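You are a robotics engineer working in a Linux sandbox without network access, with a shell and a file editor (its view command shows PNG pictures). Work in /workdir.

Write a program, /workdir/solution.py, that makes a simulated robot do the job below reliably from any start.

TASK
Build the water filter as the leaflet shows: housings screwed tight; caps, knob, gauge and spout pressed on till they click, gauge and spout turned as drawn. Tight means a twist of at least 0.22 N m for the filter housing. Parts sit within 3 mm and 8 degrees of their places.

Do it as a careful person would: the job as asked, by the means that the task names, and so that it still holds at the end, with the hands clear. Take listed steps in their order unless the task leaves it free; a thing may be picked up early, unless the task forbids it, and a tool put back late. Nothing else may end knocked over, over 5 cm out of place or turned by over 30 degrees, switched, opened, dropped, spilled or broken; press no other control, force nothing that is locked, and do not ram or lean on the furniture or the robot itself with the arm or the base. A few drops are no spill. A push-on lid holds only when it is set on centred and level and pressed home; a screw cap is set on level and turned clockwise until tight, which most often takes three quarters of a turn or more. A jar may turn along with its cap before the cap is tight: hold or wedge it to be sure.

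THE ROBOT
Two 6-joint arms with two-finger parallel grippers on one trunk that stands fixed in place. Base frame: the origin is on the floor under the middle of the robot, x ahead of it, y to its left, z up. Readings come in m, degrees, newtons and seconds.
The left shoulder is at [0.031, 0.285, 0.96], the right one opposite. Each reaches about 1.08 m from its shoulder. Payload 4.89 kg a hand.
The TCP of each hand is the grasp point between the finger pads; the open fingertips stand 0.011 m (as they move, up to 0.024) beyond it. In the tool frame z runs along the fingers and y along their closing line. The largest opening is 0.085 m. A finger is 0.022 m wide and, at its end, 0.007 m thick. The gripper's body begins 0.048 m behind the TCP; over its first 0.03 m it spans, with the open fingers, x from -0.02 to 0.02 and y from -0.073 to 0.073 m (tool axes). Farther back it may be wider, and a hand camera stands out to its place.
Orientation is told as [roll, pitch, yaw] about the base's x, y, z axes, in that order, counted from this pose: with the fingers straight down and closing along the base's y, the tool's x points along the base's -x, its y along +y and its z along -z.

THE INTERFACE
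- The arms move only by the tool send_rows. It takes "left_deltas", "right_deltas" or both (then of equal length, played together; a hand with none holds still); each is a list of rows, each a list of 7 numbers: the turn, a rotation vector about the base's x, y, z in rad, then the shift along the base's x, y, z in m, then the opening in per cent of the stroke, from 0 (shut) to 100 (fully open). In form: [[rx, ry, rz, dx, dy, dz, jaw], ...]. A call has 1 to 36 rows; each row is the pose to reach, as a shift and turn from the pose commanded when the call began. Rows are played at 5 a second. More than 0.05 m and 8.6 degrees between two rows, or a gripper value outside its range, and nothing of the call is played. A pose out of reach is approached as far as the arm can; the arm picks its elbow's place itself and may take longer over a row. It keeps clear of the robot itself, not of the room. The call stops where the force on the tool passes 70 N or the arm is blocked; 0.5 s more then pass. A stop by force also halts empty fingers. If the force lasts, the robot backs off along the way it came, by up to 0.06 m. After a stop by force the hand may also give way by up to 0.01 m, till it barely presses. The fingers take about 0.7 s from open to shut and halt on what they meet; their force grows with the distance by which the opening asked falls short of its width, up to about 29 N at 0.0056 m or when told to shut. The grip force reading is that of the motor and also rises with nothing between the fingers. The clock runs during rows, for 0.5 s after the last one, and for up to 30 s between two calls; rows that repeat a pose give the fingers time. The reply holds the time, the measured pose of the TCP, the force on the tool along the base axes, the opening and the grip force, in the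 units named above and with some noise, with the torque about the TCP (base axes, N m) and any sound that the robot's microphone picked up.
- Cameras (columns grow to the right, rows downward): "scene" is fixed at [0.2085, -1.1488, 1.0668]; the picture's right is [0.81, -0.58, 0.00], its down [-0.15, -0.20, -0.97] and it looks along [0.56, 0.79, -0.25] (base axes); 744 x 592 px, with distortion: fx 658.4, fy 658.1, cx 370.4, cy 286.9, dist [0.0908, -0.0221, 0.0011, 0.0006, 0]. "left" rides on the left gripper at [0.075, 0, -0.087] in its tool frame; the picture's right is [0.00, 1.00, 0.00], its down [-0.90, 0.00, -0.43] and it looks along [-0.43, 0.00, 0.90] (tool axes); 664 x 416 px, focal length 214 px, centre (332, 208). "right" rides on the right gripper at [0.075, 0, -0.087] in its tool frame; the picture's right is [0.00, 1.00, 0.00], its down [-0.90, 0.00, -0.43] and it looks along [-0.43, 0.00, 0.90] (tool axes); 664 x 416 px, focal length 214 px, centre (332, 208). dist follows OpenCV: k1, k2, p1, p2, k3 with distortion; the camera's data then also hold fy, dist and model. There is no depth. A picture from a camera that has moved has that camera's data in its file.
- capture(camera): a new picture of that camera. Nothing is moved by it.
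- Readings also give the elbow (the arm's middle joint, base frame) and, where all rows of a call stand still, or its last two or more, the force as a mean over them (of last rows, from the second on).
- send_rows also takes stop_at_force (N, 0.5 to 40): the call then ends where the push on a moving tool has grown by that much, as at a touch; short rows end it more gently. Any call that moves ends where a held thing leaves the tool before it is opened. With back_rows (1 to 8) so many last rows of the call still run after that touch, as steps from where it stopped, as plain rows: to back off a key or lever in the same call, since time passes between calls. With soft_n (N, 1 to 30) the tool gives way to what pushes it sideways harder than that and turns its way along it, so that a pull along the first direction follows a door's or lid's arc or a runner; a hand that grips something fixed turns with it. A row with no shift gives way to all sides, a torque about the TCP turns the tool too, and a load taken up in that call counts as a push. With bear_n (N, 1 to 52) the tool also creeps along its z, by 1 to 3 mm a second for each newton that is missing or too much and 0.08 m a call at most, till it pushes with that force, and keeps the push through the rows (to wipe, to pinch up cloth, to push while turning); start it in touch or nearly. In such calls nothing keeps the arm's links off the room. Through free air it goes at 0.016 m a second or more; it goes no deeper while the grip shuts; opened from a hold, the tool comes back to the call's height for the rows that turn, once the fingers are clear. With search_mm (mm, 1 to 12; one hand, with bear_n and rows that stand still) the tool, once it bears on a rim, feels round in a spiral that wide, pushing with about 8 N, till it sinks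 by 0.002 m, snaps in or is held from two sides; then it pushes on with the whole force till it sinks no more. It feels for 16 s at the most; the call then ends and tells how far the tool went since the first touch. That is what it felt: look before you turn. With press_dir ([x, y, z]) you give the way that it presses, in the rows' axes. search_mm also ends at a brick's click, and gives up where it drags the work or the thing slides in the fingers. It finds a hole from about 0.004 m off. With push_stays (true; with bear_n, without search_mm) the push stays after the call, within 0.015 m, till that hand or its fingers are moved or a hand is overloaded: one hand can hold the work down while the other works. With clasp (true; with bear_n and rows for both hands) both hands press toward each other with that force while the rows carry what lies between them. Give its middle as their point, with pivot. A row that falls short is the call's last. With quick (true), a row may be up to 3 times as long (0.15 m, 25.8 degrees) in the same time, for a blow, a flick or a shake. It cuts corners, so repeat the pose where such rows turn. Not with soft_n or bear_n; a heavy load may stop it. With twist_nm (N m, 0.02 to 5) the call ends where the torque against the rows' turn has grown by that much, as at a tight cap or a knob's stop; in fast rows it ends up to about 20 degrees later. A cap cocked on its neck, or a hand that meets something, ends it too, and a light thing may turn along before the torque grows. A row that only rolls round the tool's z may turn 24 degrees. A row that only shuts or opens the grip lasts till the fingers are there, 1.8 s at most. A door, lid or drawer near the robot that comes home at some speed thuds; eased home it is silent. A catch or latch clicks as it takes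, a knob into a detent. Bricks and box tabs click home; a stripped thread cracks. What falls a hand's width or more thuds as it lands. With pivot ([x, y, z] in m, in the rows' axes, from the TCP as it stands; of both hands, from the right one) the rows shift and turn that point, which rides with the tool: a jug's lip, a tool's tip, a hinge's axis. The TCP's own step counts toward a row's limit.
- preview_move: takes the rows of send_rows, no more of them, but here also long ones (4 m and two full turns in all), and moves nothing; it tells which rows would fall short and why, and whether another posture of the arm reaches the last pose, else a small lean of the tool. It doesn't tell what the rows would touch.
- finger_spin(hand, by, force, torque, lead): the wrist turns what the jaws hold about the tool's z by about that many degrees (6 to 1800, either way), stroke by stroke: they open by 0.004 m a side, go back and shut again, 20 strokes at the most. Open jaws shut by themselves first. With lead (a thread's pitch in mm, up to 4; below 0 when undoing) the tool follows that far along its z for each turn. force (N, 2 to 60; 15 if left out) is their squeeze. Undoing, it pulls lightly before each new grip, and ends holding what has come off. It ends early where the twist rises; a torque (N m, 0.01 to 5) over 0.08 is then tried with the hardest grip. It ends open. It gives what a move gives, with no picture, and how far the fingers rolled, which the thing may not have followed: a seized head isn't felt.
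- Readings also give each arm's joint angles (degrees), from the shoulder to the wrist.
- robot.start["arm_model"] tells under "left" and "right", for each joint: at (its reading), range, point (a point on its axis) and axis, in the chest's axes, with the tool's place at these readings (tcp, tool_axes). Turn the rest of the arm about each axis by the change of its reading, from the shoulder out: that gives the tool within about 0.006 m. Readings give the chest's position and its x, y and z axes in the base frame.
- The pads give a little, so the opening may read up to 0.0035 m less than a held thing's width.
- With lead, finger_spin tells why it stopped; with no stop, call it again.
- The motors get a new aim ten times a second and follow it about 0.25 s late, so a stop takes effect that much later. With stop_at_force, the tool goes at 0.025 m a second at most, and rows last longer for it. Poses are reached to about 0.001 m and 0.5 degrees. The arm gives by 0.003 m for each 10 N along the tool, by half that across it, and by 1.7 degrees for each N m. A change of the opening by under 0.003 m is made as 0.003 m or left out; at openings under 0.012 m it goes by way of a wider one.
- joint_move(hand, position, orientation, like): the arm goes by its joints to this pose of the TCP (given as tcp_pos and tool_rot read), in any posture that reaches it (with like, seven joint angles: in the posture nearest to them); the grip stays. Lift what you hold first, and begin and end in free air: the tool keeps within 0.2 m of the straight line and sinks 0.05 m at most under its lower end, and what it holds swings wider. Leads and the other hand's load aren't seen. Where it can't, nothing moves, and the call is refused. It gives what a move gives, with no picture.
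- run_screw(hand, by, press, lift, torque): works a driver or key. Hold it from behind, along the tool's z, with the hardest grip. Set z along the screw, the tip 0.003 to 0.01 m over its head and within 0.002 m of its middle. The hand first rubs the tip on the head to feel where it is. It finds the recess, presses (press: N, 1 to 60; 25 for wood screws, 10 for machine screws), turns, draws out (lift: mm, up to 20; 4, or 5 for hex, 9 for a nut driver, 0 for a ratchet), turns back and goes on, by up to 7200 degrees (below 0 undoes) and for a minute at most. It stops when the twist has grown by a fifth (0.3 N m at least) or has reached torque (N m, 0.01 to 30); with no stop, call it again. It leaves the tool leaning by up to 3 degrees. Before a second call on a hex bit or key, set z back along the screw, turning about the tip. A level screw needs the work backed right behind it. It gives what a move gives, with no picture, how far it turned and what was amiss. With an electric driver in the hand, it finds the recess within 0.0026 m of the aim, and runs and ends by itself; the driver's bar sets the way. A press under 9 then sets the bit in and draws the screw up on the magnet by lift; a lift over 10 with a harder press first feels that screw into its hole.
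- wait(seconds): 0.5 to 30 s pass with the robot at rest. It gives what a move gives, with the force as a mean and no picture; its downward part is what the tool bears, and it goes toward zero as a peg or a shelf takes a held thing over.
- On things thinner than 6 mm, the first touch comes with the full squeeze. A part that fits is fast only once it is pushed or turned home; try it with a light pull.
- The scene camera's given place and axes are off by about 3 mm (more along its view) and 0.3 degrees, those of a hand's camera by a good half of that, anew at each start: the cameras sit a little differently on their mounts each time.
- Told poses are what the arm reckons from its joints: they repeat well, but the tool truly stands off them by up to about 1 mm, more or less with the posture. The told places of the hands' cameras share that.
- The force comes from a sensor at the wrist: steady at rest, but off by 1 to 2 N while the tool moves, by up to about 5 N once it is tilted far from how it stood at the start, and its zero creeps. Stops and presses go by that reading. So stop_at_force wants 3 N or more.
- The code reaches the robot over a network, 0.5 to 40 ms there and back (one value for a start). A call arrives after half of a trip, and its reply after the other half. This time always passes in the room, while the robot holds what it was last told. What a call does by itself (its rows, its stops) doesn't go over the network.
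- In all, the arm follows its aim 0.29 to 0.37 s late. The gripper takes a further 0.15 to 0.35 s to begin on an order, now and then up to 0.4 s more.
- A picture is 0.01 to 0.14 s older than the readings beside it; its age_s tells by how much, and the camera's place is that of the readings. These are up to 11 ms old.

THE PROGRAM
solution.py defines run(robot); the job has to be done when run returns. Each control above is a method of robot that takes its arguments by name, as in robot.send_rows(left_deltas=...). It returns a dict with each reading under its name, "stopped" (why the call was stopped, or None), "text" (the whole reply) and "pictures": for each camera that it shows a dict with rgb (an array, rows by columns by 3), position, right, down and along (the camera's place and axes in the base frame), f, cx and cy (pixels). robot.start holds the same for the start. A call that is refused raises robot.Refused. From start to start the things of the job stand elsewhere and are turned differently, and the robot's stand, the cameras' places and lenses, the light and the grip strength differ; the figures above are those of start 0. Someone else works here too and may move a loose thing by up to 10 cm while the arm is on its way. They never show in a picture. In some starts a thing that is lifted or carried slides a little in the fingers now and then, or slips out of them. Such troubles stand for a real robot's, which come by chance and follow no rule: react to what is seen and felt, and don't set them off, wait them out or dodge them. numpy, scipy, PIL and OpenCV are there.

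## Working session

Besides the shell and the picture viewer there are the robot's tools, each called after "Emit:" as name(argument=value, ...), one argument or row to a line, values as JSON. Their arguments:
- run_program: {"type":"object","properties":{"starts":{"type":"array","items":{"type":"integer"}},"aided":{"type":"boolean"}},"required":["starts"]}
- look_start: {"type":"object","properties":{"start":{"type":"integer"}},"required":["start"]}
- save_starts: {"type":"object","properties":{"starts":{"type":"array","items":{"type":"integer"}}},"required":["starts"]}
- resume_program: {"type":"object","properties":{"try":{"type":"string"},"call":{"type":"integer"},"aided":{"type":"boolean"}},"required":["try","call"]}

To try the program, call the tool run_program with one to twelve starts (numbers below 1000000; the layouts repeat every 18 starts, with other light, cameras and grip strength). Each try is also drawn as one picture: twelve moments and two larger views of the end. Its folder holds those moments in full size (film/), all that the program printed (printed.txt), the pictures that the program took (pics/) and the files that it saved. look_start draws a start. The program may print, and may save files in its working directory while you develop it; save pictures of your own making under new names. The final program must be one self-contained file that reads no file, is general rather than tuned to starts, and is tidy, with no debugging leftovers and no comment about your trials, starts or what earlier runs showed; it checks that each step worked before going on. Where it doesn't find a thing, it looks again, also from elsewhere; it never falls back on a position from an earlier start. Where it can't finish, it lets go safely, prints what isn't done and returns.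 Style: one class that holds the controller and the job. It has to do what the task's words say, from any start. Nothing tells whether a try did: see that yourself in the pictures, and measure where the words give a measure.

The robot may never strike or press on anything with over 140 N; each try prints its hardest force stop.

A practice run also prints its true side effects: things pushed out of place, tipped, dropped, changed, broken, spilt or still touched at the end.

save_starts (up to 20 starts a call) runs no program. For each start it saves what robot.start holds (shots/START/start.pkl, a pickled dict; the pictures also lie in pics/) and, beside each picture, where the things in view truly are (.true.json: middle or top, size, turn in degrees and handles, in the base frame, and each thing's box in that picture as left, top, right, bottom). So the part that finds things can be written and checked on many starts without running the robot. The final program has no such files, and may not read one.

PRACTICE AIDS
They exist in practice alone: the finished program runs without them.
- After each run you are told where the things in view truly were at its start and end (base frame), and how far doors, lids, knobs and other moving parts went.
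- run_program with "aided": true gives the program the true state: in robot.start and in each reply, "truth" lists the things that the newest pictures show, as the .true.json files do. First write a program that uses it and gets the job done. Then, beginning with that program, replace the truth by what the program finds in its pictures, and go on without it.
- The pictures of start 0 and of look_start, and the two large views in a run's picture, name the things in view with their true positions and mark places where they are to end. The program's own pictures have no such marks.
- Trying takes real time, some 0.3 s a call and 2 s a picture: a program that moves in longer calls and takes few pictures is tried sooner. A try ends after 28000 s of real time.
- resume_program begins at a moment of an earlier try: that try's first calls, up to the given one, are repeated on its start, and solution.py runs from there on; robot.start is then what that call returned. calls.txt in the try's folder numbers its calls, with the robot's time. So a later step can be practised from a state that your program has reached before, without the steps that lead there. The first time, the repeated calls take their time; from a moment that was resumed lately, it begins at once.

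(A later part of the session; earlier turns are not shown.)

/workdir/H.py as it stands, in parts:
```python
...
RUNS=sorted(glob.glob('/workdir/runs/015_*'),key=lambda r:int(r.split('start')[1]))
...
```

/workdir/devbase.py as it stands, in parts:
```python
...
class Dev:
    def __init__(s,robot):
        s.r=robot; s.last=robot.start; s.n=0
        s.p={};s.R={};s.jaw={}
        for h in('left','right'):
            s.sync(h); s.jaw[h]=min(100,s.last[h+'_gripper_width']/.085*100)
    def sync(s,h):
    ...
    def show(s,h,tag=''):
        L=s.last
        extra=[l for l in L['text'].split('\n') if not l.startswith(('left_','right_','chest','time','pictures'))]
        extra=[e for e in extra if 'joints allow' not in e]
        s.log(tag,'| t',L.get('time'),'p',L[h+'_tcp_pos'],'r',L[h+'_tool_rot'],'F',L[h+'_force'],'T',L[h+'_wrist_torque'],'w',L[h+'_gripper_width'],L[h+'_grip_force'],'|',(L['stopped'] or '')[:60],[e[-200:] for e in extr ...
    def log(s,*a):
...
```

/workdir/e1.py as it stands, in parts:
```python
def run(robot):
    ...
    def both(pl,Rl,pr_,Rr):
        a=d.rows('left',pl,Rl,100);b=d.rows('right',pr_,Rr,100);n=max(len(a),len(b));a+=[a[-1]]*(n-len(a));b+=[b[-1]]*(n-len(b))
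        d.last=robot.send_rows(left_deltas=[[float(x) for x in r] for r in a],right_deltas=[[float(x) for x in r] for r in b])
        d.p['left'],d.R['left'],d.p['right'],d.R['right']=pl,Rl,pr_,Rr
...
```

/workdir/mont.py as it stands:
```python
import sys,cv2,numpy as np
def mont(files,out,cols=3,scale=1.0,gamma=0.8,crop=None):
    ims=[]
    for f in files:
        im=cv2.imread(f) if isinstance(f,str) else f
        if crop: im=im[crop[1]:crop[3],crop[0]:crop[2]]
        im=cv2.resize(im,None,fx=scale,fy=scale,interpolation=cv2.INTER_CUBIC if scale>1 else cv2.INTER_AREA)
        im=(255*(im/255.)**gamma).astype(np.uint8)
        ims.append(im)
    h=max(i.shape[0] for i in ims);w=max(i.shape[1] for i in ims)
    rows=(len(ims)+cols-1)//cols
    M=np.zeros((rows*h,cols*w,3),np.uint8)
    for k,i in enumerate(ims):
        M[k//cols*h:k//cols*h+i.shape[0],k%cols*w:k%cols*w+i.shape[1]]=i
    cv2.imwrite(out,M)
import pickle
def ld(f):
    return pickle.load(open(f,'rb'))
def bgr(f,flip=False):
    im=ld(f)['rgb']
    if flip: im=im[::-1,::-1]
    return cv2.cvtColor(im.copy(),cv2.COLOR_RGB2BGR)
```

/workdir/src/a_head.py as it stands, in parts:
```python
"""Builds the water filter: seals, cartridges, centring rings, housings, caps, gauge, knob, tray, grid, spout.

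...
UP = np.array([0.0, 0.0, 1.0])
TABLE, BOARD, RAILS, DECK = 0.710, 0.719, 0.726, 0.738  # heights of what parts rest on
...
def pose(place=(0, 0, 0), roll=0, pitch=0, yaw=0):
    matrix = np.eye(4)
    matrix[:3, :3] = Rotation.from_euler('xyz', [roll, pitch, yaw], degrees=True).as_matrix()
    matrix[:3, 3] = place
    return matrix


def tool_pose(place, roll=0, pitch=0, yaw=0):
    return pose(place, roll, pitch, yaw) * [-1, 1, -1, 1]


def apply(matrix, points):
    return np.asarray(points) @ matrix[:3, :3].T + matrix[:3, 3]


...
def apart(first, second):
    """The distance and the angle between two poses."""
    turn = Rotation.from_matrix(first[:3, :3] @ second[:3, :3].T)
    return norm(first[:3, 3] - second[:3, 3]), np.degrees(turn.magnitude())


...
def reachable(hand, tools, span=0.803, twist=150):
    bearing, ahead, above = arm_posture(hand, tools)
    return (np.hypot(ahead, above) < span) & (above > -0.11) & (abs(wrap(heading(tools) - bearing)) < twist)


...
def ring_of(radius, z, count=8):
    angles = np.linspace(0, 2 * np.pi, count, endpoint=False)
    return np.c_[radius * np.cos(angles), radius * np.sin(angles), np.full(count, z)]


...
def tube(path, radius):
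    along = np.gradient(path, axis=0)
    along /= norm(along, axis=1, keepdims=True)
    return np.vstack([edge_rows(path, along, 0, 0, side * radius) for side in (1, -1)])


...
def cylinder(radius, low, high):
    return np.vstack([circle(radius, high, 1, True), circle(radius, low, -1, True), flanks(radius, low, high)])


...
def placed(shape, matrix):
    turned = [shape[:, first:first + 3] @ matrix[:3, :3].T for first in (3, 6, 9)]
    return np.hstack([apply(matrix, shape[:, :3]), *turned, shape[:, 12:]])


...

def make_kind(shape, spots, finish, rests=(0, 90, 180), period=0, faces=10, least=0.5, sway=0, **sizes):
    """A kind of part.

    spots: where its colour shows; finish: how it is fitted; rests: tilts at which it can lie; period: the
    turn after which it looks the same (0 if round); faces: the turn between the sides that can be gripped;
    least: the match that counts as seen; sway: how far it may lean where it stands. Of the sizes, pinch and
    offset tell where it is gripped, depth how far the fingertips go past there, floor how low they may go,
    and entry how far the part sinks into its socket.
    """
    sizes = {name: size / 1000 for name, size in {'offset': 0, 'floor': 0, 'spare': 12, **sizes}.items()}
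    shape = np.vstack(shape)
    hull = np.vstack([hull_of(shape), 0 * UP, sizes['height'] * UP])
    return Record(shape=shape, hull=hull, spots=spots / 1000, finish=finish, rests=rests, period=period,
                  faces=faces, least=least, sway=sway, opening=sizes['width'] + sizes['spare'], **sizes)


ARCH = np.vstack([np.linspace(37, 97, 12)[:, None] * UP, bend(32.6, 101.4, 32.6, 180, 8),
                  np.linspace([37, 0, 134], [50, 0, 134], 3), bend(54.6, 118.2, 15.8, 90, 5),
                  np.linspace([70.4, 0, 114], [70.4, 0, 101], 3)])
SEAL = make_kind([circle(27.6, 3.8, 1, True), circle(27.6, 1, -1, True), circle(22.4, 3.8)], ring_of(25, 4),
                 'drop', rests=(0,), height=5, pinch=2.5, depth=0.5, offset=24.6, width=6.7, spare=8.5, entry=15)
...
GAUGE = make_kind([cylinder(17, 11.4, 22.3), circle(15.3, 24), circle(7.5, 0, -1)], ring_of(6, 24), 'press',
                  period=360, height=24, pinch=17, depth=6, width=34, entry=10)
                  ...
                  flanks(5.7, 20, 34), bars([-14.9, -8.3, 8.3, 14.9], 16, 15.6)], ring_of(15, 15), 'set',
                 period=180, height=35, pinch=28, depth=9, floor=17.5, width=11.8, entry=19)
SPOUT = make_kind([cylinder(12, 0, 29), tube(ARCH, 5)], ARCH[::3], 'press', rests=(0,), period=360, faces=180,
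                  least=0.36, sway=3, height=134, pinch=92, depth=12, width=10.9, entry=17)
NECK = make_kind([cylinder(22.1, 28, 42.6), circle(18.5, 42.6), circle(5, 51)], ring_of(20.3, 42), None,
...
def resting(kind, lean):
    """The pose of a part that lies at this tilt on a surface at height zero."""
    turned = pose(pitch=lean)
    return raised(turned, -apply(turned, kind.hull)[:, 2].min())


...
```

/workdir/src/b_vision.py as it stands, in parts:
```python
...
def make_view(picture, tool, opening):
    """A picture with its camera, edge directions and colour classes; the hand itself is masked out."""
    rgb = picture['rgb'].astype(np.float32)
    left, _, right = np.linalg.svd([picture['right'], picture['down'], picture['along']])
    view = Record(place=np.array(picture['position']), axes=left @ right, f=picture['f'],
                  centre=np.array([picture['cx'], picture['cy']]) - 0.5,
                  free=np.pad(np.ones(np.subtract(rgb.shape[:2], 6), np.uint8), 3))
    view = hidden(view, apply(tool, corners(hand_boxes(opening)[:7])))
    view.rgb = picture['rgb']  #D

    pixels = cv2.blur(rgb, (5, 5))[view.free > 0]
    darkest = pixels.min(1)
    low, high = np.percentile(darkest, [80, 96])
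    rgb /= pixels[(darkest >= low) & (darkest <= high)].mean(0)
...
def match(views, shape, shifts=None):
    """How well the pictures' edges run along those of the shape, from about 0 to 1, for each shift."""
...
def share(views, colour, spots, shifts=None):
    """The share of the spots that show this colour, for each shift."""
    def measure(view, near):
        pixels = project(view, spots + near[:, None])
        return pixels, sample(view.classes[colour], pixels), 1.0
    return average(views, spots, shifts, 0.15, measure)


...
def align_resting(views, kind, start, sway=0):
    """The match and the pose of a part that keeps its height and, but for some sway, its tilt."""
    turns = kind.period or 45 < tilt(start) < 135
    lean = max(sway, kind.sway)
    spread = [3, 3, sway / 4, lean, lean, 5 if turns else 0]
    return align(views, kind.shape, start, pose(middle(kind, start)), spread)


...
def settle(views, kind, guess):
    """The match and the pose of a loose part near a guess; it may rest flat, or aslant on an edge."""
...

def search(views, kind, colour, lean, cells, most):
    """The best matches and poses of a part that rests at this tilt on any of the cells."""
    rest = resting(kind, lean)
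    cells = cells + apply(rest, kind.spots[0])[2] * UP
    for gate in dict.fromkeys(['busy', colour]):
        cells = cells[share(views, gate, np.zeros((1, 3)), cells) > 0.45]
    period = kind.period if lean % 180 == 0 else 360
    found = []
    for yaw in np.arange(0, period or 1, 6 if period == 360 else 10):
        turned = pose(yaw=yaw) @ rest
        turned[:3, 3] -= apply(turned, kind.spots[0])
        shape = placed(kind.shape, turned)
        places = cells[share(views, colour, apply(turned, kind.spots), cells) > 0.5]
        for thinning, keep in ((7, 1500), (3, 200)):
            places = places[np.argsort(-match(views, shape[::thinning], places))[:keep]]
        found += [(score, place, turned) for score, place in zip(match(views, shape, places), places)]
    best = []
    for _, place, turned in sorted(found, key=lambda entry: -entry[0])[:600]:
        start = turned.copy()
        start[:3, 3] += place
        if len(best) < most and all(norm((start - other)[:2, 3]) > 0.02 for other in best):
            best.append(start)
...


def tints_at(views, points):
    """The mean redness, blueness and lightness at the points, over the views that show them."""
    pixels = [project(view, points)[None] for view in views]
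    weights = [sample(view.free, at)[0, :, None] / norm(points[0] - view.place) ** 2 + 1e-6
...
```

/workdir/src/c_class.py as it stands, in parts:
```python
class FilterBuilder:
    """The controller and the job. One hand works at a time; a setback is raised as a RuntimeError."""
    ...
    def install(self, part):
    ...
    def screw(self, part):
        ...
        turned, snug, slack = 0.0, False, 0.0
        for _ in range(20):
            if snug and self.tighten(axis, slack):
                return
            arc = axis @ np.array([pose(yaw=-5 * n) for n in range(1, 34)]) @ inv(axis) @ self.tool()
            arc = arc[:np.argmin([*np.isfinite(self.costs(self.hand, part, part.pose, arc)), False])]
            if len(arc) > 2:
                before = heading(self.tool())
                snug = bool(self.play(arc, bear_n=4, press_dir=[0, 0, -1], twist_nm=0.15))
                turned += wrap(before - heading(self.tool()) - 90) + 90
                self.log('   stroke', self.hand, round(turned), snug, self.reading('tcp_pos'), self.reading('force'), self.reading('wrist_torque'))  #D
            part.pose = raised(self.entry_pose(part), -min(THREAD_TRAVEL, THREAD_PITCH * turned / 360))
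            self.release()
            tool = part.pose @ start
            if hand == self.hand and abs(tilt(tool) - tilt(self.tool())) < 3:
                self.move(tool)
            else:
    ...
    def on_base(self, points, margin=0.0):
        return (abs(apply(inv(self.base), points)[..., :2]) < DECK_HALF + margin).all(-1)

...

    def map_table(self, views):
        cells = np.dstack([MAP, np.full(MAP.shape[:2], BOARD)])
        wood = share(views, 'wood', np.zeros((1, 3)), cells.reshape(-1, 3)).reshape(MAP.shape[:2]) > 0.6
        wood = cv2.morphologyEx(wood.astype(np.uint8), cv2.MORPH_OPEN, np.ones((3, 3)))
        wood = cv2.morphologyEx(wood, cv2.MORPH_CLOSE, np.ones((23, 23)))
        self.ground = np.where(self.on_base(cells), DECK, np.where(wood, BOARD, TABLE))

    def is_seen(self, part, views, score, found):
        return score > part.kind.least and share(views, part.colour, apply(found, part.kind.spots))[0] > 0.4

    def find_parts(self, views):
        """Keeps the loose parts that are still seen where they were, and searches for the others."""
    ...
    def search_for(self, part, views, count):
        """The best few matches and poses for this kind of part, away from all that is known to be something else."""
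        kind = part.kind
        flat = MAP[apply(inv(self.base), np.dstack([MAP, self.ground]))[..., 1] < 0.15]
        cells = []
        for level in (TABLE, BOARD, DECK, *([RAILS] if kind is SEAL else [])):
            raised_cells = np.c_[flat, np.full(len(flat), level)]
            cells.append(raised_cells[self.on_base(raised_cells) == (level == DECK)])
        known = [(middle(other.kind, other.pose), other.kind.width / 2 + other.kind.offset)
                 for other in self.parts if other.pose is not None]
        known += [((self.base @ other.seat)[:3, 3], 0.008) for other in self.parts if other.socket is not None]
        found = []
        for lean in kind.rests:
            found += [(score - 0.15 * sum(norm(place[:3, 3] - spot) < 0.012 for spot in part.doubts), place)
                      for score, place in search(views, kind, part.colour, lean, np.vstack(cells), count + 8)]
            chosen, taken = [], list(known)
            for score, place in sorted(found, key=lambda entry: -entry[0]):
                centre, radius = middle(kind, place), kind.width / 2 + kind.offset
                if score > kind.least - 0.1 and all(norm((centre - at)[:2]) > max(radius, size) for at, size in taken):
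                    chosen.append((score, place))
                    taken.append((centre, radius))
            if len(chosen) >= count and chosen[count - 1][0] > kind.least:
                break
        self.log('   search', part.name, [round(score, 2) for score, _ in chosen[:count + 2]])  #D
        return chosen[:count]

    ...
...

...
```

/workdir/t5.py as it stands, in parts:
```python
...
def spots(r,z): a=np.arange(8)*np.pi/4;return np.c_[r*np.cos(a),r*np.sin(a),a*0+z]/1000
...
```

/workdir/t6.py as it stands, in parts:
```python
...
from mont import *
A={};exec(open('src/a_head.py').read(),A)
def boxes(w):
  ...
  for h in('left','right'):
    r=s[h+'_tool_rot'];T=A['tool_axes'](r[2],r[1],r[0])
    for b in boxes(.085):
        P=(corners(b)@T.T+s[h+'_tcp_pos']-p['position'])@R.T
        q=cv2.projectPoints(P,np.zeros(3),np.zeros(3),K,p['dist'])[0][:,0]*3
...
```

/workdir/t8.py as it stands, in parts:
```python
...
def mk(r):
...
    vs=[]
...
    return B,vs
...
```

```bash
                 *(tool - now)[:3, 3].tolist(), 100 * self.opening / STROKE] for tool in tools]
        self.reply = self.robot.send_rows(**{f'{self.hand}_deltas': rows}, **options)
        self.clicked |= any(sound in str(self.reply.get('heard')) for sound in ('snap', 'click'))
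        stopped, part = self.reply['stopped'], self.held
        if self.reply.get('heard') or stopped: self.log('   *', self.reply.get('heard'), str(stopped)[:150])  #D
        if part and ('left the tool' in str(stopped) or self.reading('gripper_width') < 0.6 * part.kind.width):
            self.held = part.pose = None
            raise RuntimeError('it slipped out of the fingers')
        return stopped

    def move(self, tool, step=0.045, **options):
        """Goes straight to a tool pose, easing in and out."""
        now = self.tool()
        (halfway,), angle = between(self.hand, now, tool, [0.5])
        if angle > 165:
            self.move(halfway)
            return self.move(tool)
        count = int(np.clip(1.5 * max(apart(now, tool)[0] / step, angle / 8) + 1, 1, 35))
        times = np.minimum(np.arange(1, count + 2) / count, 1)
        stopped = self.play(between(self.hand, now, tool, times ** 2 * (3 - 2 * times))[0], **options)
        distance, angle = apart(self.tool(), tool)
        if not options and (stopped or distance > 0.008 or angle > 3):
            self.log('   off by', distance, angle, self.reply['text'][:300])  #D
            raise RuntimeError('the arm was held up on its way')

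    def travel(self, tool, opening=None):
        """Goes to a tool pose by the lowest clear way: up, across and down."""
        now, part = self.tool(), self.held
        opening = self.opening if opening is None else opening
        boxes = hand_boxes(part.kind.width) if part else np.vstack([hand_boxes(self.opening), hand_boxes(opening)[:6]])
        shares = np.linspace(0, 1, int(apart(now, tool)[0] / 0.012 + apart(now, tool)[1] / 8) + 2)
        for height in min(now[2, 3], tool[2, 3]) + np.arange(0, 0.3, 0.012):
            start, end = (raised(matrix, max(height - matrix[2, 3], 0)) for matrix in (now, tool))
            way = between(self.hand, start, end, shares)[0]
            bodies = [(boxes, way)]
            if part:
                bodies.append((np.array([[part.kind.hull.min(0), part.kind.hull.max(0)]]), way @ inv(part.grip)))
            if all(min(self.headroom(*body).min(), self.gap(*body).min()) > 0.0115 for body in bodies):
                break
        if not reachable(self.hand, way, span=0.815, twist=165).all():
            raise RuntimeError('there is no clear way for the arm')
        if start[2, 3] > now[2, 3]:
            self.move(start, step=0.03)
        self.opening = opening
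        self.move(end)
        if end[2, 3] > tool[2, 3]:
            self.move(tool, step=0.025)

    def bear(self, force, **options):
        self.play([self.tool()] * 8, bear_n=force, press_dir=[0, 0, -1], **options)

    def squeeze(self, part):
        self.idle_force = self.reading('force')[2]
        self.opening = 0.0
        self.play([self.tool()] * 2)
        self.log('   width', self.reading('gripper_width'), self.reading('force'))  #D
        if abs(self.reading('gripper_width') - part.kind.width) > 0.0045:
            self.opening = part.kind.opening
            self.play([self.tool()] * 2)
            raise RuntimeError('the fingers did not close on it')
        self.held = part

    def release(self):
        """Takes the push off the held part, then opens the fingers."""
        if self.held:
            for _ in range(3):
                push = self.reading('force')[2] - self.idle_force
                if push > 3:
                    self.play([raised(self.tool(), (push - 1) / STIFFNESS)] * 2)
            self.opening, self.held = self.held.kind.opening, None
            self.play([self.tool()] * 2)

    def withdraw(self, part):
        self.move(raised(self.tool(), max(self.lift_over(part, self.tool()), 0.01)), step=0.02)

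    def park(self):
        self.travel(tool_pose([0.45, 0.48 * SIDES[self.hand], 1.0]), STROKE)

    def use(self, hand):
        if hand != self.hand:
            self.park()
            self.hand = hand


def run(robot):
    FilterBuilder(robot).build()
E
cat > build.py <<'E'
import glob,sys
s=''.join(open(f).read() for f in sorted(glob.glob('/workdir/src/*.py')))
if 'final' in sys.argv: s=''.join(l for l in s.splitlines(True) if not l.rstrip().endswith('#D'))
compile(s,'solution.py','exec');open('/workdir/solution.py','w').write(s);print(len(s.splitlines()),'lines')
E
cat > t8.py <<'E'
from H import *
class Fake: start={'time':0}
def mk(r):
    B=FilterBuilder(Fake());B.reply={'time':0,'truth':ld(r+'/truth.pkl')};L=[];B.log=lambda *a:L.append(' '.join(map(str,a)));B.L=L
    vs=[]
    for n in ['sl%d'%k for k in range(4)]+['sr%d'%k for k in range(5)]: v=V(r,n);v.hand=n[1];vs.append(v)
    t0=time.time();B.find_base(vs);t1=time.time()
    vs=[remounted(v,M[r[9:]][v.hand]) for v in vs];B.base=align(vs,B.base_shape(),B.base,B.base,[3,3,0,0,0,2])[1]
    B.map_table(vs);B.find_parts(vs);B.t=(t1-t0,time.time()-t1)
    return B,vs
if __name__=='__main__':
  ims=[]
  for r in RUNS[int(sys.argv[1])::2]:
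    B,vs=mk(r);print(r[-7:],np.round(B.t),B.L[0])
    print('   ',' | '.join(l.replace('search','').strip() for l in B.L if 'search' in l))
    for l in B.L:
        if 'found' in l and 'err' in l and abs(np.array(l.split('err [')[1].split(']')[0].split(),float)).max()>2.5: print(l)
    pickle.dump((B.base,B.ground,[p.pose for p in B.parts]),open(r+'/found.pkl','wb'))
E
export OMP_NUM_THREADS=1; python3 t8.py 0 > /tmp/o0 2>&1 & python3 t8.py 1 > /tmp/o1 2>&1; wait; cat /tmp/o0 /tmp/o1
```

```text
Still running in the background as job /tmp/bash_jobs.1000/0ef4499c3994 (pid 3006).
```

```bash
cat /tmp/o0 /tmp/o1; ps aux | grep t8 | head; free -m
```

```text
agent     3133  0.0  0.0   4320  2692 ?        S    00:05   0:00 grep t8
               total        used        free      shared  buff/cache   available
Mem:            3984         983        2964          13         257        3001
Swap:              0           0           0
```

```bash
cd /workdir; kill 3012 3013; sleep 1; ls -la runs/015*/found.pkl; cat > t9.py <<'E'
from t8 import *
import cProfile,pstats
_s=search
def search2(views,kind,colour,lean,cells,most):
    t=time.time();o=_s(views,kind,colour,lean,cells,most);print(colour,kind.width,lean,len(cells),round(time.time()-t,1),[round(s,2) for s,_ in o[:5]],flush=True);return o
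import H;H.search=search2
cProfile.run('B,vs=mk(RUNS[0])','/tmp/prof');pstats.Stats('/tmp/prof').sort_stats('tottime').print_stats(8)
E
timeout 500 python3 t9.py 2>&1 | cut -c1-170
```

```text
-rw-r--r-- 1 agent agent 876225 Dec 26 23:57 runs/015_start1/found.pkl
-rw-r--r-- 1 agent agent 876225 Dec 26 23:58 runs/015_start2/found.pkl
-rw-r--r-- 1 agent agent 876225 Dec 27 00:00 runs/015_start3/found.pkl
-rw-r--r-- 1 agent agent 876225 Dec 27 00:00 runs/015_start4/found.pkl
-rw-r--r-- 1 agent agent 876225 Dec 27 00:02 runs/015_start5/found.pkl
-rw-r--r-- 1 agent agent 876225 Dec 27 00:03 runs/015_start6/found.pkl
-rw-r--r-- 1 agent agent 876225 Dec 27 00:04 runs/015_start7/found.pkl
grey 0.044 0 109087 1.0 [np.float64(0.61), np.float64(0.61), np.float64(0.61), np.float64(0.41), np.float64(0.35)]
red 0.0067 0 207115 0.3 [np.float64(0.85), np.float64(0.84), np.float64(0.82)]
yellow 0.036 0 140018 0.3 [np.float64(0.86), np.float64(0.86), np.float64(0.85)]
teal 0.03 0 140018 0.2 [np.float64(0.81)]
blue 0.033 0 140018 0.4 [np.float64(0.84), np.float64(0.14), np.float64(0.11), np.float64(0.06), np.float64(0.04)]
blue 0.0215 0 140018 0.3 [np.float64(0.84), np.float64(0.28), np.float64(0.01), np.float64(0.01)]
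black 0.033 0 140018 0.5 [np.float64(0.72), np.float64(0.15), np.float64(0.14), np.float64(0.13), np.float64(0.11)]
black 0.0215 0 140018 0.5 [np.float64(0.72), np.float64(0.31), np.float64(0.29), np.float64(0.28), np.float64(0.25)]
white 0.034 0 140018 28.9 [np.float64(0.78), np.float64(0.42), np.float64(0.39)]
white 0.033 0 140018 1.1 [np.float64(0.72), np.float64(0.25), np.float64(0.25), np.float64(0.24), np.float64(0.24)]
white 0.0215 0 140018 0.8 [np.float64(0.76), np.float64(0.41), np.float64(0.33), np.float64(0.3), np.float64(0.29)]
grey 0.054 0 140018 1.4 [np.float64(0.72), np.float64(0.67), np.float64(0.65), np.float64(0.31), np.float64(0.31)]
grey 0.054 0 140018 4.5 [np.float64(0.75), np.float64(0.44), np.float64(0.38), np.float64(0.37), np.float64(0.33)]
grey 0.011800000000000001 0 140018 11.7 [np.float64(0.52), np.float64(0.38), np.float64(0.33), np.float64(0.33), np.float64(0.32)]
busy 0.0109 0 140018 62.0 [np.float64(0.54), np.float64(0.44), np.float64(0.4), np.float64(0.36), np.float64(0.34)]
Sun Dec 27 00:07:20 2026    /tmp/prof

         5732094 function calls (5644503 primitive calls) in 116.311 seconds

   Ordered by: internal time
   List reduced from 294 to 8 due to restriction <8>

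   ncalls  tottime  percall  cumtime  percall filename:lineno(function)
    24413   50.138    0.002   80.730    0.003 /workdir/src/b_vision.py:68(outline)
   188801   27.327    0.000   27.327    0.000 {method 'reduce' of 'numpy.ufunc' objects}
     1748   10.424    0.006   10.424    0.006 /workdir/src/b_vision.py:3(project)
    35638    6.320    0.000    6.320    0.000 {remap}
     1301    4.674    0.004  111.459    0.086 /workdir/src/b_vision.py:88(average)
     1685    2.924    0.002   14.492    0.009 /workdir/src/b_vision.py:116(measure)
```

```bash
cd /workdir; cat > ed.py <<'E'
import re
def sub(f,a,b,n=1):
    f='/workdir/src/'+{'a':'a_head.py','b':'b_vision.py','c':'c_class.py'}[f];s=open(f).read()
    assert s.count(a)>=1,('missing',a[:70]);assert n==0 or s.count(a)==n,('count',s.count(a),a[:70])
    open(f,'w').write(s.replace(a,b))
def func(f,name,new):
    f='/workdir/src/'+{'a':'a_head.py','b':'b_vision.py','c':'c_class.py'}[f];L=open(f).read().split('\n')
    i=[k for k,l in enumerate(L) if re.match(r'(    )?def %s\('%name,l)];assert len(i)==1,(name,i);i=i[0]
    ind=len(L[i])-len(L[i].lstrip());j=i+1
    while j<len(L) and (not L[j].strip() or L[j].strip()=='#D' or len(L[j])-len(L[j].lstrip())>ind): j+=1
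    while not L[j-1].strip() or L[j-1].strip()=='#D': j-=1
    L[i:j]=new.strip('\n').split('\n') if new else [];open(f,'w').write('\n'.join(L))
E
python3 - <<'E'
from ed import *
func('b','outline','''
def outline(view, shape, shifts=None):
    """Where a shape's edges lie in the picture, which way they run there, and which of them face the camera.

    With shifts, all three are given for each shift.
    """
    shape = placed(shape, np.c_[view.axes, -view.axes @ view.place]).T[:, None]
    points = shape[:3].copy()
    if shifts is not None:
        shape = shape.astype(np.float32)
        points = shape[:3] + (view.axes @ shifts.T).astype(np.float32)[..., None]
    along, round_ = shape[3:6], shape[12, 0] != 0
    seen = np.minimum((points * shape[6:9]).sum(0), (points * shape[9:12]).sum(0)) <= 0
    if round_.any():
        axis, radius = along[..., round_], shape[12][:, round_]
        side = np.cross(points[..., round_], axis, axis=0)
        distance = np.sqrt((side * side).sum(0)) + 1e-9
        sine = np.clip(radius / distance, -1, 1)
        points[..., round_] += radius / distance * (side * np.sqrt(1 - sine ** 2) + np.cross(side, axis, axis=0) * sine)
        seen[:, round_] = abs(sine) < 0.8
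    flat = points[:2] / np.maximum(points[2], 1e-3)
    run = along[:2] - flat * along[2]
    run /= np.sqrt((run * run).sum(0)) + 1e-12
    found = np.dstack([view.f * flat[0] + view.centre[0], view.f * flat[1] + view.centre[1]]), np.dstack(run), seen
    return found if shifts is not None else [each[0] for each in found]
''')
sub('b',"centre=np.array([picture['cx'], picture['cy']]) - 0.5,","centre=(picture['cx'] - 0.5, picture['cy'] - 0.5),")
func('b','search','''
def search(views, kind, colour, lean, cells, most):
    """The best matches and poses of a part that rests at this tilt on any of the cells."""
    rest = resting(kind, lean)
    anchor = kind.spots[0] if kind.core is None else kind.spots[0] * UP
    cells = cells + apply(rest, anchor)[2] * UP
    for gate in dict.fromkeys(['busy', colour]):
        cells = cells[share(views, gate, np.zeros((1, 3)), cells) > 0.45]
    if kind.core is not None and lean == 0:
        cells = cells[np.argsort(-match(views, placed(kind.core[::2], pose(-anchor)), cells))[:800]]
    period = 360 if lean == 90 else 0 if kind is GAUGE else kind.period
    found = []
    for yaw in np.arange(0, period or 1, 6 if kind is SPOUT else 10):
        turned = pose(yaw=yaw) @ rest
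        turned[:3, 3] -= apply(turned, anchor)
        shape = placed(kind.shape, turned)
        places = cells[share(views, colour, apply(turned, kind.spots), cells) > 0.5]
        for thinning, keep in ((7, 500), (3, 80)):
            places = places[np.argsort(-match(views, shape[::thinning], places))[:keep]]
        found += [(score, place, turned) for score, place in zip(match(views, shape, places), places)]
    best = []
    for _, place, turned in sorted(found, key=lambda entry: -entry[0]):
        start = turned.copy()
        start[:3, 3] += place
        if len(best) < most and all(norm((start - other)[:2, 3]) > 0.02 for other in best):
            best.append(start)
    return sorted((align_resting(views, kind, start) for start in best), key=lambda entry: -entry[0])
''')
sub('a',"def make_kind(shape, spots, finish, rests=(0, 90, 180), period=0, faces=10, least=0.5, sway=0, **sizes):","def make_kind(shape, spots, finish, core=None, rests=(0, 90, 180), period=0, faces=10, least=0.5, sway=0, **sizes):")
sub('a',"finish=finish, rests=rests, period=period,\n                  faces=faces,","finish=finish, core=core, rests=rests,\n                  period=period, faces=faces,")
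sub('a',"least=0.36, sway=3, height=134,","core=np.vstack([cylinder(12, 0, 29), tube(ARCH[:12], 5)]), least=0.4, sway=3,\n                  height=134,")
sub('a',"period=180, height=35,","period=180, least=0.45, height=35,")
sub('c','''        cells = []
        for level in (TABLE, BOARD, DECK, *([RAILS] if kind is SEAL else [])):
            raised_cells = np.c_[flat, np.full(len(flat), level)]
            cells.append(raised_cells[self.on_base(raised_cells) == (level == DECK)])
''','')
sub('c','''        found = []
        for lean in kind.rests:''','''        for at, size in known:
            flat = flat[norm(flat - at[:2], axis=1) > size]
        cells = []
        for level in (TABLE, BOARD, DECK, *([RAILS] if kind is SEAL else [])):
            layer = np.c_[flat, np.full(len(flat), level)]
            cells.append(layer[self.on_base(layer) == (level == DECK)])
        found = []
        for lean in kind.rests:''')
sub('c',"count + 8)]","count + 5)]")
sub('c',"[round(score, 2) for score, _ in chosen[:count + 2]]","np.round([score for score, _ in chosen[count - 1:count + 1]], 2)")
E
export OMP_NUM_THREADS=1; timeout 500 python3 t9.py 2>&1 | cut -c1-60 | head -22
```

```text
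grey 0.044 0 109087 0.6 [np.float64(0.61), np.float64(0.61),
red 0.0067 0 206898 0.3 [np.float64(0.85), np.float64(0.84),
yellow 0.036 0 138175 0.3 [np.float64(0.86), np.float64(0.86
teal 0.03 0 137493 0.2 [np.float64(0.81)]
blue 0.033 0 137333 0.3 [np.float64(0.84), np.float64(0.14),
blue 0.0215 0 137141 0.3 [np.float64(0.84), np.float64(0.22)
black 0.033 0 137059 0.4 [np.float64(0.72), np.float64(0.15)
black 0.0215 0 136865 0.4 [np.float64(0.72), np.float64(0.31
white 0.034 0 136783 0.5 [np.float64(0.78), np.float64(0.41)
white 0.033 0 136575 0.6 [np.float64(0.72), np.float64(0.25)
white 0.0215 0 136383 0.5 [np.float64(0.76), np.float64(0.41
grey 0.054 0 136305 0.5 [np.float64(0.72), np.float64(0.67),
grey 0.054 0 134781 1.7 [np.float64(0.75), np.float64(0.33),
grey 0.011800000000000001 0 134273 3.9 [np.float64(0.52), np
busy 0.0109 0 134249 2.2 [np.float64(0.54), np.float64(0.44)
Sun Dec 27 00:08:21 2026    /tmp/prof

         5519390 function calls (5456124 primitive calls) in

   Ordered by: internal time
   List reduced from 294 to 8 due to restriction <8>
```

```bash
cd /workdir; export OMP_NUM_THREADS=1; python3 t8.py 0 > /tmp/o0 2>&1 & python3 t8.py 1 > /tmp/o1 2>&1; wait; cat /tmp/o0 /tmp/o1 | sed 's/ cartridge//g; s/centring //; s/drip //g'
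cat > t10.py <<'E'
from H import *
ims=[]
for r in RUNS:
    base,g,P=ld(r+'/found.pkl');im=np.dstack([((g-.7)*5000).astype(np.uint8)]*3)[::-1,::-1].copy()
    im=cv2.resize(im,None,fx=1.2,fy=1.2,interpolation=cv2.INTER_NEAREST)
    for st,p in zip(STEPS,P):
        if p is None: continue
        for q in apply(p,st[1].hull)[::2]: im[np.clip(int((1.05-q[0])/CELL*1.2),0,im.shape[0]-1),np.clip(int((.7-q[1])/CELL*1.2),0,im.shape[1]-1)]=dict(red=(0,0,255),yellow=(0,255,255),teal=(200,200,0),blue=(255,80,0),black=(0,0,0),white=(255,255,255),grey=(0,200,0),busy=(255,0,255))[st[2]]
    cv2.putText(im,r[-7:],(2,15),0,.5,(255,255,255));ims.append(im)
mont(ims,'v/a.png',3,1,1)
E
python3 t10.py
```

```text
_start1 [ 2. 13.]    base 0.57 [ 687.2 -155.1  736. ] tilt 0.0 yaw -92.3 err [-1.8  0.9  0. ] yaw -92 tilt 0
    seal 1 [0.82] | ring 1 [0.85] | knob [0.81] | mineral [0.84] | blue cap [0.84] | carbon [0.72] | black cap [0.72] | gauge [0.78 0.41] | sediment [0.72] | white cap [0.76 0.41] | housing 1 [0.65] | tray [0.75] | grid [0.52] | spout [0.54 0.44]
_start3 [ 2. 15.]    base 0.45 [760.2 -52.7 736. ] tilt 0.0 yaw -90.0 err [ 0.2 -2.7  0. ] yaw -90 tilt 0
    seal 1 [0.84] | ring 1 [0.8] | knob [0.79] | mineral [0.81] | blue cap [0.8] | carbon [0.77] | black cap [0.67] | gauge [0.76] | sediment [0.73] | white cap [0.77] | housing 1 [0.53] | tray [0.78] | grid [0.46] | spout [0.59 0.37]
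_start5 [ 2. 14.]    base 0.65 [705.4 -96.9 736. ] tilt 0.0 yaw -86.5 err [-0.6  1.1  0. ] yaw -86 tilt 0
    seal 1 [0.85] | ring 1 [0.86] | knob [0.82] | mineral [0.84] | blue cap [0.79] | carbon [0.83] | black cap [0.8] | gauge [0.77 0.43] | sediment [0.78] | white cap [0.76 0.45] | housing 1 [0.61] | tray [0.8] | grid [0.56] | spout [0.51 0.38]
_start7 [ 1. 14.]    base 0.58 [731.   53.8 736. ] tilt 0.0 yaw -93.1 err [-1.   0.8  0. ] yaw -93 tilt 0
    seal 1 [0.81] | ring 1 [0.84] | knob [0.77] | mineral [0.78] | blue cap [0.83] | carbon [0.79] | black cap [0.7] | gauge [0.68 0.45] | sediment [0.77] | white cap [0.77 0.46] | housing 1 [0.61] | tray [0.75] | grid [0.53] | spout [0.51]
start15 [ 2. 13.]    base 0.55 [ 734.4 -158.2  736. ] tilt 0.0 yaw -89.0 err [-0.6 -1.2  0. ] yaw -89 tilt 0
    seal 1 [0.84] | ring 1 [0.82] | knob [0.82] | mineral [0.8] | blue cap [0.83] | carbon [0.72] | black cap [0.71] | gauge [0.79] | sediment [0.66] | white cap [0.77] | housing 1 [0.52] | tray [0.75 0.55] | grid [0.58] | spout [0.52 0.37]
start17 [ 2. 20.]    base 0.58 [702.4 -11.9 736. ] tilt 0.0 yaw -91.2 err [1.4 0.1 0. ] yaw -91 tilt 0
    seal 1 [0.83] | ring 1 [0.85] | knob [0.81] | mineral [0.81] | blue cap [0.83] | carbon [0.8] | black cap [0.72] | gauge [0.77 0.41] | sediment [0.78] | white cap [0.82] | housing 1 [0.64] | tray [0.82] | grid [0.72 0.72] | spout [0.52]
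_start2 [ 1. 17.]    base 0.55 [ 863.5 -107.7  736. ] tilt 0.0 yaw -92.4 err [-0.5 -1.7  0. ] yaw -92 tilt 0
    seal 1 [0.87] | ring 1 [0.9] | knob [0.8] | mineral [0.81] | blue cap [0.83] | carbon [0.77] | black cap [0.72] | gauge [0.78 0.53] | sediment [0.77] | white cap [0.81 0.61] | housing 1 [0.55 0.34] | tray [0.8] | grid [0.54] | spout [0.56 0.45]
_start4 [ 2. 14.]    base 0.51 [ 730.3 -100.2  736. ] tilt 0.0 yaw -90.3 err [0.3 1.8 0. ] yaw -90 tilt 0
    seal 1 [0.84] | ring 1 [0.85] | knob [0.84] | mineral [0.84] | blue cap [0.82] | carbon [0.83] | black cap [0.74] | gauge [0.78 0.47] | sediment [0.75] | white cap [0.81 0.4 ] | housing 1 [0.62] | tray [0.83] | grid [0.6] | spout [0.57 0.38]
_start6 [ 2. 16.]    base 0.52 [797.8 -59.  736. ] tilt 0.0 yaw -92.7 err [-0.2  2.   0. ] yaw -93 tilt 0
    seal 1 [0.86] | ring 1 [0.88] | knob [0.8] | mineral [0.81] | blue cap [0.87] | carbon [0.75] | black cap [0.69] | gauge [0.75 0.41] | sediment [0.76] | white cap [0.81 0.45] | housing 1 [0.57] | tray [0.81] | grid [0.48] | spout [0.6  0.34]
_start8 [ 2. 12.]    base 0.44 [ 683.5 -109.1  736. ] tilt 0.0 yaw -94.4 err [ 1.5 -3.1  0. ] yaw -95 tilt 0
    seal 1 [0.79] | ring 1 [0.71] | knob [0.78] | mineral [0.79] | blue cap [0.8] | carbon [0.71] | black cap [0.66] | gauge [0.75] | sediment [0.69] | white cap [0.73] | housing 1 [0.55] | tray [0.75] | grid [0.5] | spout [0.54 0.35]
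start16 [ 2. 15.]    base 0.55 [ 811.7 -107.3  736. ] tilt 0.0 yaw -86.9 err [-0.3  1.7  0. ] yaw -87 tilt 0
    seal 1 [0.87] | ring 1 [0.84] | knob [0.8] | mineral [0.77] | blue cap [0.77] | carbon [0.64] | black cap [0.62] | gauge [0.75 0.41] | sediment [0.66] | white cap [0.81] | housing 1 [0.47] | tray [0.82] | grid [0.55] | spout [0.59 0.4 ]
   found blue cap 0.77 [ 849.2 -594.5  718.6] tilt 0.0 yaw -0.0 err [-9.8 24.5 -0.5] yaw 12 tilt 0
start18 [ 2. 15.]    base 0.46 [768.4 -90.5 736. ] tilt 0.0 yaw -92.7 err [1.4 0.5 0. ] yaw -93 tilt 0
    seal 1 [0.82] | ring 1 [0.86] | knob [0.79] | mineral [0.85] | blue cap [0.83] | carbon [0.8] | black cap [0.71] | gauge [0.78 0.47] | sediment [0.77] | white cap [0.74 0.48] | housing 1 [0.57] | tray [0.81 0.41] | grid [0.5] | spout [0.51 0.45]
```

View /workdir/v/a.png

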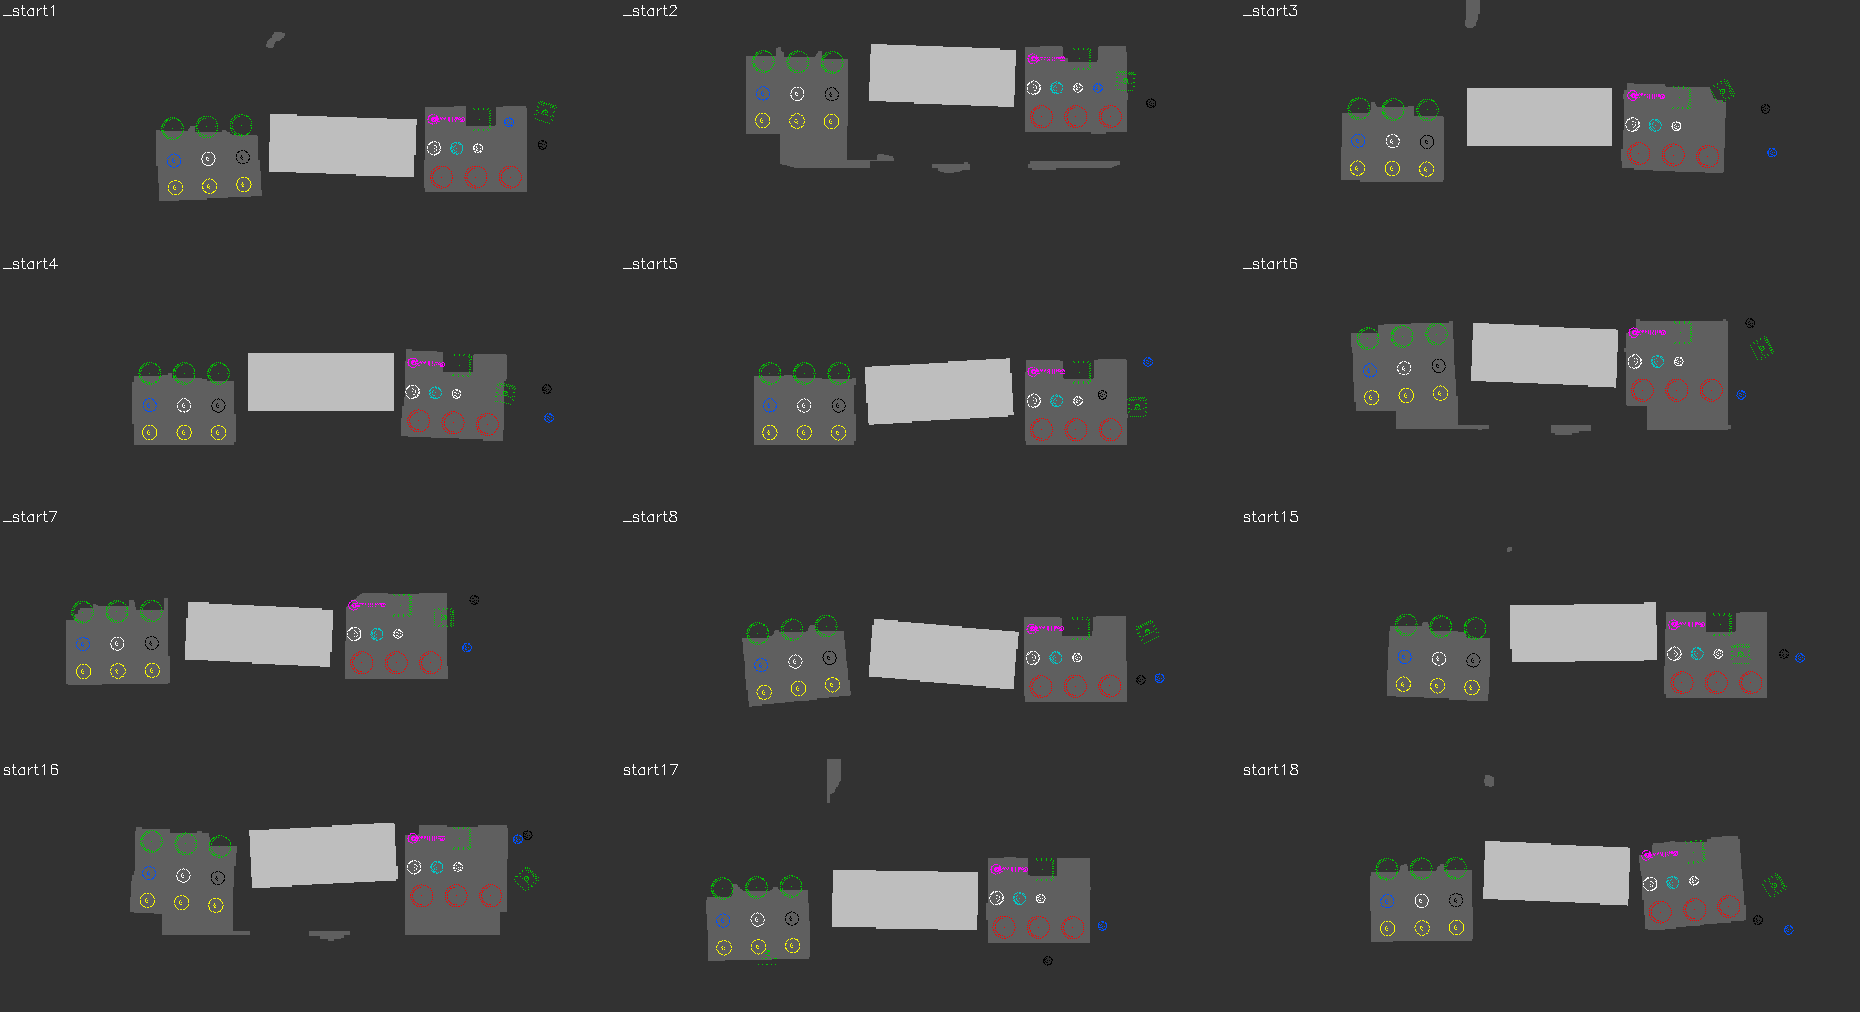

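```bash
cd /workdir; python3 - <<'E'
from ed import *
sub('b','''    return sorted((align_resting(views, kind, start) for start in best), key=lambda entry: -entry[0])
''','''    fits = [align_resting(views, kind, start) for start in best]
    beside = ring_of(0.007, 0, 24)  # a match on a long straight edge is just as good a little farther along
    return [(score, found) for score, found in fits
            if score > match(views, placed(kind.shape, found), beside).max() + 0.08]
''')
sub('a',"period=180, least=0.45,","period=180, least=0.42,")
func('c','map_table','''
    def map_table(self, views):
        cells = np.dstack([MAP, np.full(MAP.shape[:2], BOARD)])
        wood = share(views, 'wood', np.zeros((1, 3)), cells.reshape(-1, 3)).reshape(MAP.shape[:2]) > 0.6
        wood = cv2.morphologyEx(wood.astype(np.uint8), cv2.MORPH_OPEN, np.ones((3, 3)))
        boards = np.zeros_like(wood)
        for border in cv2.findContours(wood, cv2.RETR_EXTERNAL, cv2.CHAIN_APPROX_SIMPLE)[0]:
            if cv2.contourArea(border) * CELL ** 2 > 0.008:
                cv2.fillConvexPoly(boards, cv2.convexHull(border), 1)
        self.ground = np.where(self.on_base(cells), DECK, np.where(boards, BOARD, TABLE))
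''')
sub('c','''            found += [(score - 0.15 * sum(norm(place[:3, 3] - spot) < 0.012 for spot in part.doubts), place)
                      for score, place in search(views, kind, part.colour, lean, np.vstack(cells), count + 5)]
''','''            for score, place in search(views, kind, part.colour, lean, np.vstack(cells), count + 5):
                if kind.least - 0.2 < score < kind.least + 0.05:
                    score, place = settle(views, kind, place)
                doubts = sum(norm(place[:3, 3] - spot) < 0.012 for spot in part.doubts)
                found.append((score - 0.15 * doubts - 0.05 * (lean > 0), place))
''')
E
cat > dry.py <<'E'
from H import *
class Fake:
    class Refused(Exception): pass
    def __init__(s):
        s.T={'left':tool_pose([.53,.18,1.02]),'right':tool_pose([.5,-.25,1.06])};s.w={'left':.085,'right':.085};s.t=0;s.n=0;s.turn=0;s.tq=0;s.start=s.rep()
    def rep(s,stopped=None,heard=None):
        d=dict(time=s.t,stopped=stopped,heard=heard,text='')
        for h,T in s.T.items():
            d.update({h+'_tcp_pos':T[:3,3].copy(),h+'_tool_rot':Rotation.from_matrix(T[:3,:3]*[-1,1,-1]).as_euler('xyz',degrees=True),h+'_force':[0,0,0],h+'_wrist_torque':[0,0,s.tq],h+'_gripper_width':s.w[h]})
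        return d
    def send_rows(s,**k):
        h='left' if 'left_deltas' in k else 'right';R=np.array(k[h+'_deltas']);assert 1<=len(R)<=36;T0=s.T[h];prev=T0;st=None
        for r in R:
            T=T0.copy();T[:3,:3]=Rotation.from_rotvec(r[:3]).as_matrix()@T0[:3,:3];T[:3,3]+=r[3:6];d,a=apart(T,prev);assert d<.0499 and a<8.59,(d,a);prev=T;s.t+=.2
            assert reachable(h,T,.817,170),('unreach',h,T[:3,3])
            if 'twist_nm' in k:
                s.turn+=5
                if s.turn>1085: st='twist';s.turn=-1;break
        if s.turn==-1 and len(R)==1: s.tq+=.1
        if R[0,6]>0 and s.tq>0: s.tq=0;s.turn=0
        s.T[h]=prev;s.t+=.5;s.n+=1;s.w[h]=R[-1,6]/100*.085 or s.part.kind.width
        return s.rep(st,'snap' if k.get('bear_n',0)>15 else None)
def dry(r,verbose=False,mod=None):
    F=Fake();B=FilterBuilder(F);L=[];B.log=lambda *a:L.append(' '.join(map(str,a)))
    B.base,B.ground,P=ld(r+'/found.pkl')
    for p,T in zip(B.parts,P): p.pose=T
    B.homes=[T[:2,3] for T in P]+[B.base[:2,3]];B.back=max(x for x,_ in B.homes)+.065
    for p in B.parts:
        if p.kind is SEAL: B.ground[norm(MAP-p.pose[:2,3],axis=2)<.04]=RAILS
    if mod: mod(B)
    B.look=lambda:None;B.sight=lambda *a,**k:True;B.sight_base=B.sight_held=lambda v:None;B.confirm=lambda p:None
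    B.park();out=[];t0=time.time()
    for p in B.parts:
        F.part=p;L.clear()
        try: B.install(p)
        except RuntimeError as e: out.append('FAIL %s %s %s'%(p.name,e,L[-3:]));p.pose=B.base@p.seat;p.done=True;B.held=None;continue
        pl=[l for l in L if 'plan' in l or 'SETB' in l or 'rearr' in l];ns=sum('stroke' in l for l in L)
        if verbose: print(p.name,*pl,ns or '',sep=' |')
        last=pl[-1].split()
        out.append('%s%s'%(last[1][0].upper(),last[5])+('*%d'%len(pl) if len(pl)>1 else '')+('/%d'%ns if ns else '')+('!%s'%last[3] if float(last[3])>4 else ''))
    print(r[-7:],'%.0fs %d calls cpu %.0f:'%(F.t,F.n,time.time()-t0),' '.join(out),flush=True)
if __name__=='__main__':
    for r in RUNS[int(sys.argv[1])::int(sys.argv[2])]: dry(r,len(sys.argv)>3)
E
export OMP_NUM_THREADS=1; python3 t8.py 0 > /tmp/o0 2>&1 & python3 t8.py 1 > /tmp/o1 2>&1; wait; cat /tmp/o0 /tmp/o1 | grep -o "^.start..\|grid \[[^]]*\]\|spout \[[^]]*\]\|found.*\|Error.*" | tr '\n' ' '; echo; timeout 300 python3 dry.py 0 12 v
```

```text
_start1  grid [0.52] spout [0.54] _start3  grid [0.47] spout [0.59] _start5  grid [0.56] spout [0.51] _start7  grid [0.53] spout [0.51] grid [0.58] spout [0.52] grid [0.52] spout [0.52] _start2  grid [0.54] spout [0.56 0.35] _start4  grid [0.6] spout [0.57] _start6  grid [0.48] spout [0.6] _start8  grid [0.5] spout [0.54] grid [0.55] spout [0.59] found blue cap 0.77 [ 849.2 -594.5  718.6] tilt 0.0 yaw -0.0 err [-9.8 24.5 -0.5] yaw 12 tilt 0 grid [0.5] spout [0.51] 
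seal 1 |   plan right cost 2.3 lean 0 yaw -0 -> -2 [ 0.  24.6 26.6] |
seal 2 |   plan right cost 2.3 lean 0 yaw -0 -> -2 [ 0.  24.6 26.6] |
seal 3 |   plan right cost 2.3 lean 0 yaw -0 -> -2 [ 0.  24.6 26.6] |
sediment cartridge |   plan left cost 0.0 lean 0 yaw -0 -> -2 [ 0.   0.  73.6] |
carbon cartridge |   plan left cost 0.0 lean 0 yaw -0 -> -2 [ 0.   0.  73.6] |
mineral cartridge |   plan left cost 0.0 lean 0 yaw -0 -> -2 [ 0.   0.  73.6] |
centring ring 1 |   plan left cost 1.0 lean 0 yaw -0 -> -2 [ 0.   0.  25.3] |
centring ring 2 |   plan left cost 1.0 lean 0 yaw -0 -> -2 [ 0.   0.  25.3] |
centring ring 3 |   plan left cost 1.0 lean 0 yaw -0 -> -2 [ 0.   0.  25.3] |
housing 1 |   plan left cost 0.0 lean 0 yaw -0 -> -2 [ 0.   0.  96.6] |7
housing 2 |   plan left cost 0.2 lean 0 yaw -0 -> 28 [ 0.   0.  96.6] |7
housing 3 |   plan right cost 0.7 lean 0 yaw -0 -> 28 [ 0.   0.  96.6] |7
white cap |   plan right cost 1.3 lean 10 yaw 40 -> -2 [-2.6 -2.2 27.6] |
black cap |   plan right cost 1.1 lean 10 yaw -0 -> -2 [-3.4  0.  27.6] |
blue cap |   plan right cost 1.1 lean 10 yaw -0 -> -2 [-3.4  0.  27.6] |
gauge |   plan right cost 5.0 lean 20 yaw 50 -> -42 [-3.9 -4.6 33.5] |
knob |   plan right cost 1.2 lean 5 yaw 40 -> 68 [-1.1 -0.9 32.8] |
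drip tray |   plan right cost 5.0 lean 20 yaw 90 -> 88 [-0.  -5.3 31.7] |
drip grid |   plan right cost 2.2 lean 0 yaw -18 -> -2 [ 0.   0.  43.6] |
spout |   plan right cost 0.9 lean 0 yaw 90 -> -2 [  0.    0.  104.6] |
_start1 829s 374 calls cpu 13: R0 R0 R0 L0 L0 L0 L0 L0 L0 L0/7 L0/7 R0/7 R10 R10 R10 R20!5.0 R5 R20!5.0 R0 R0
```

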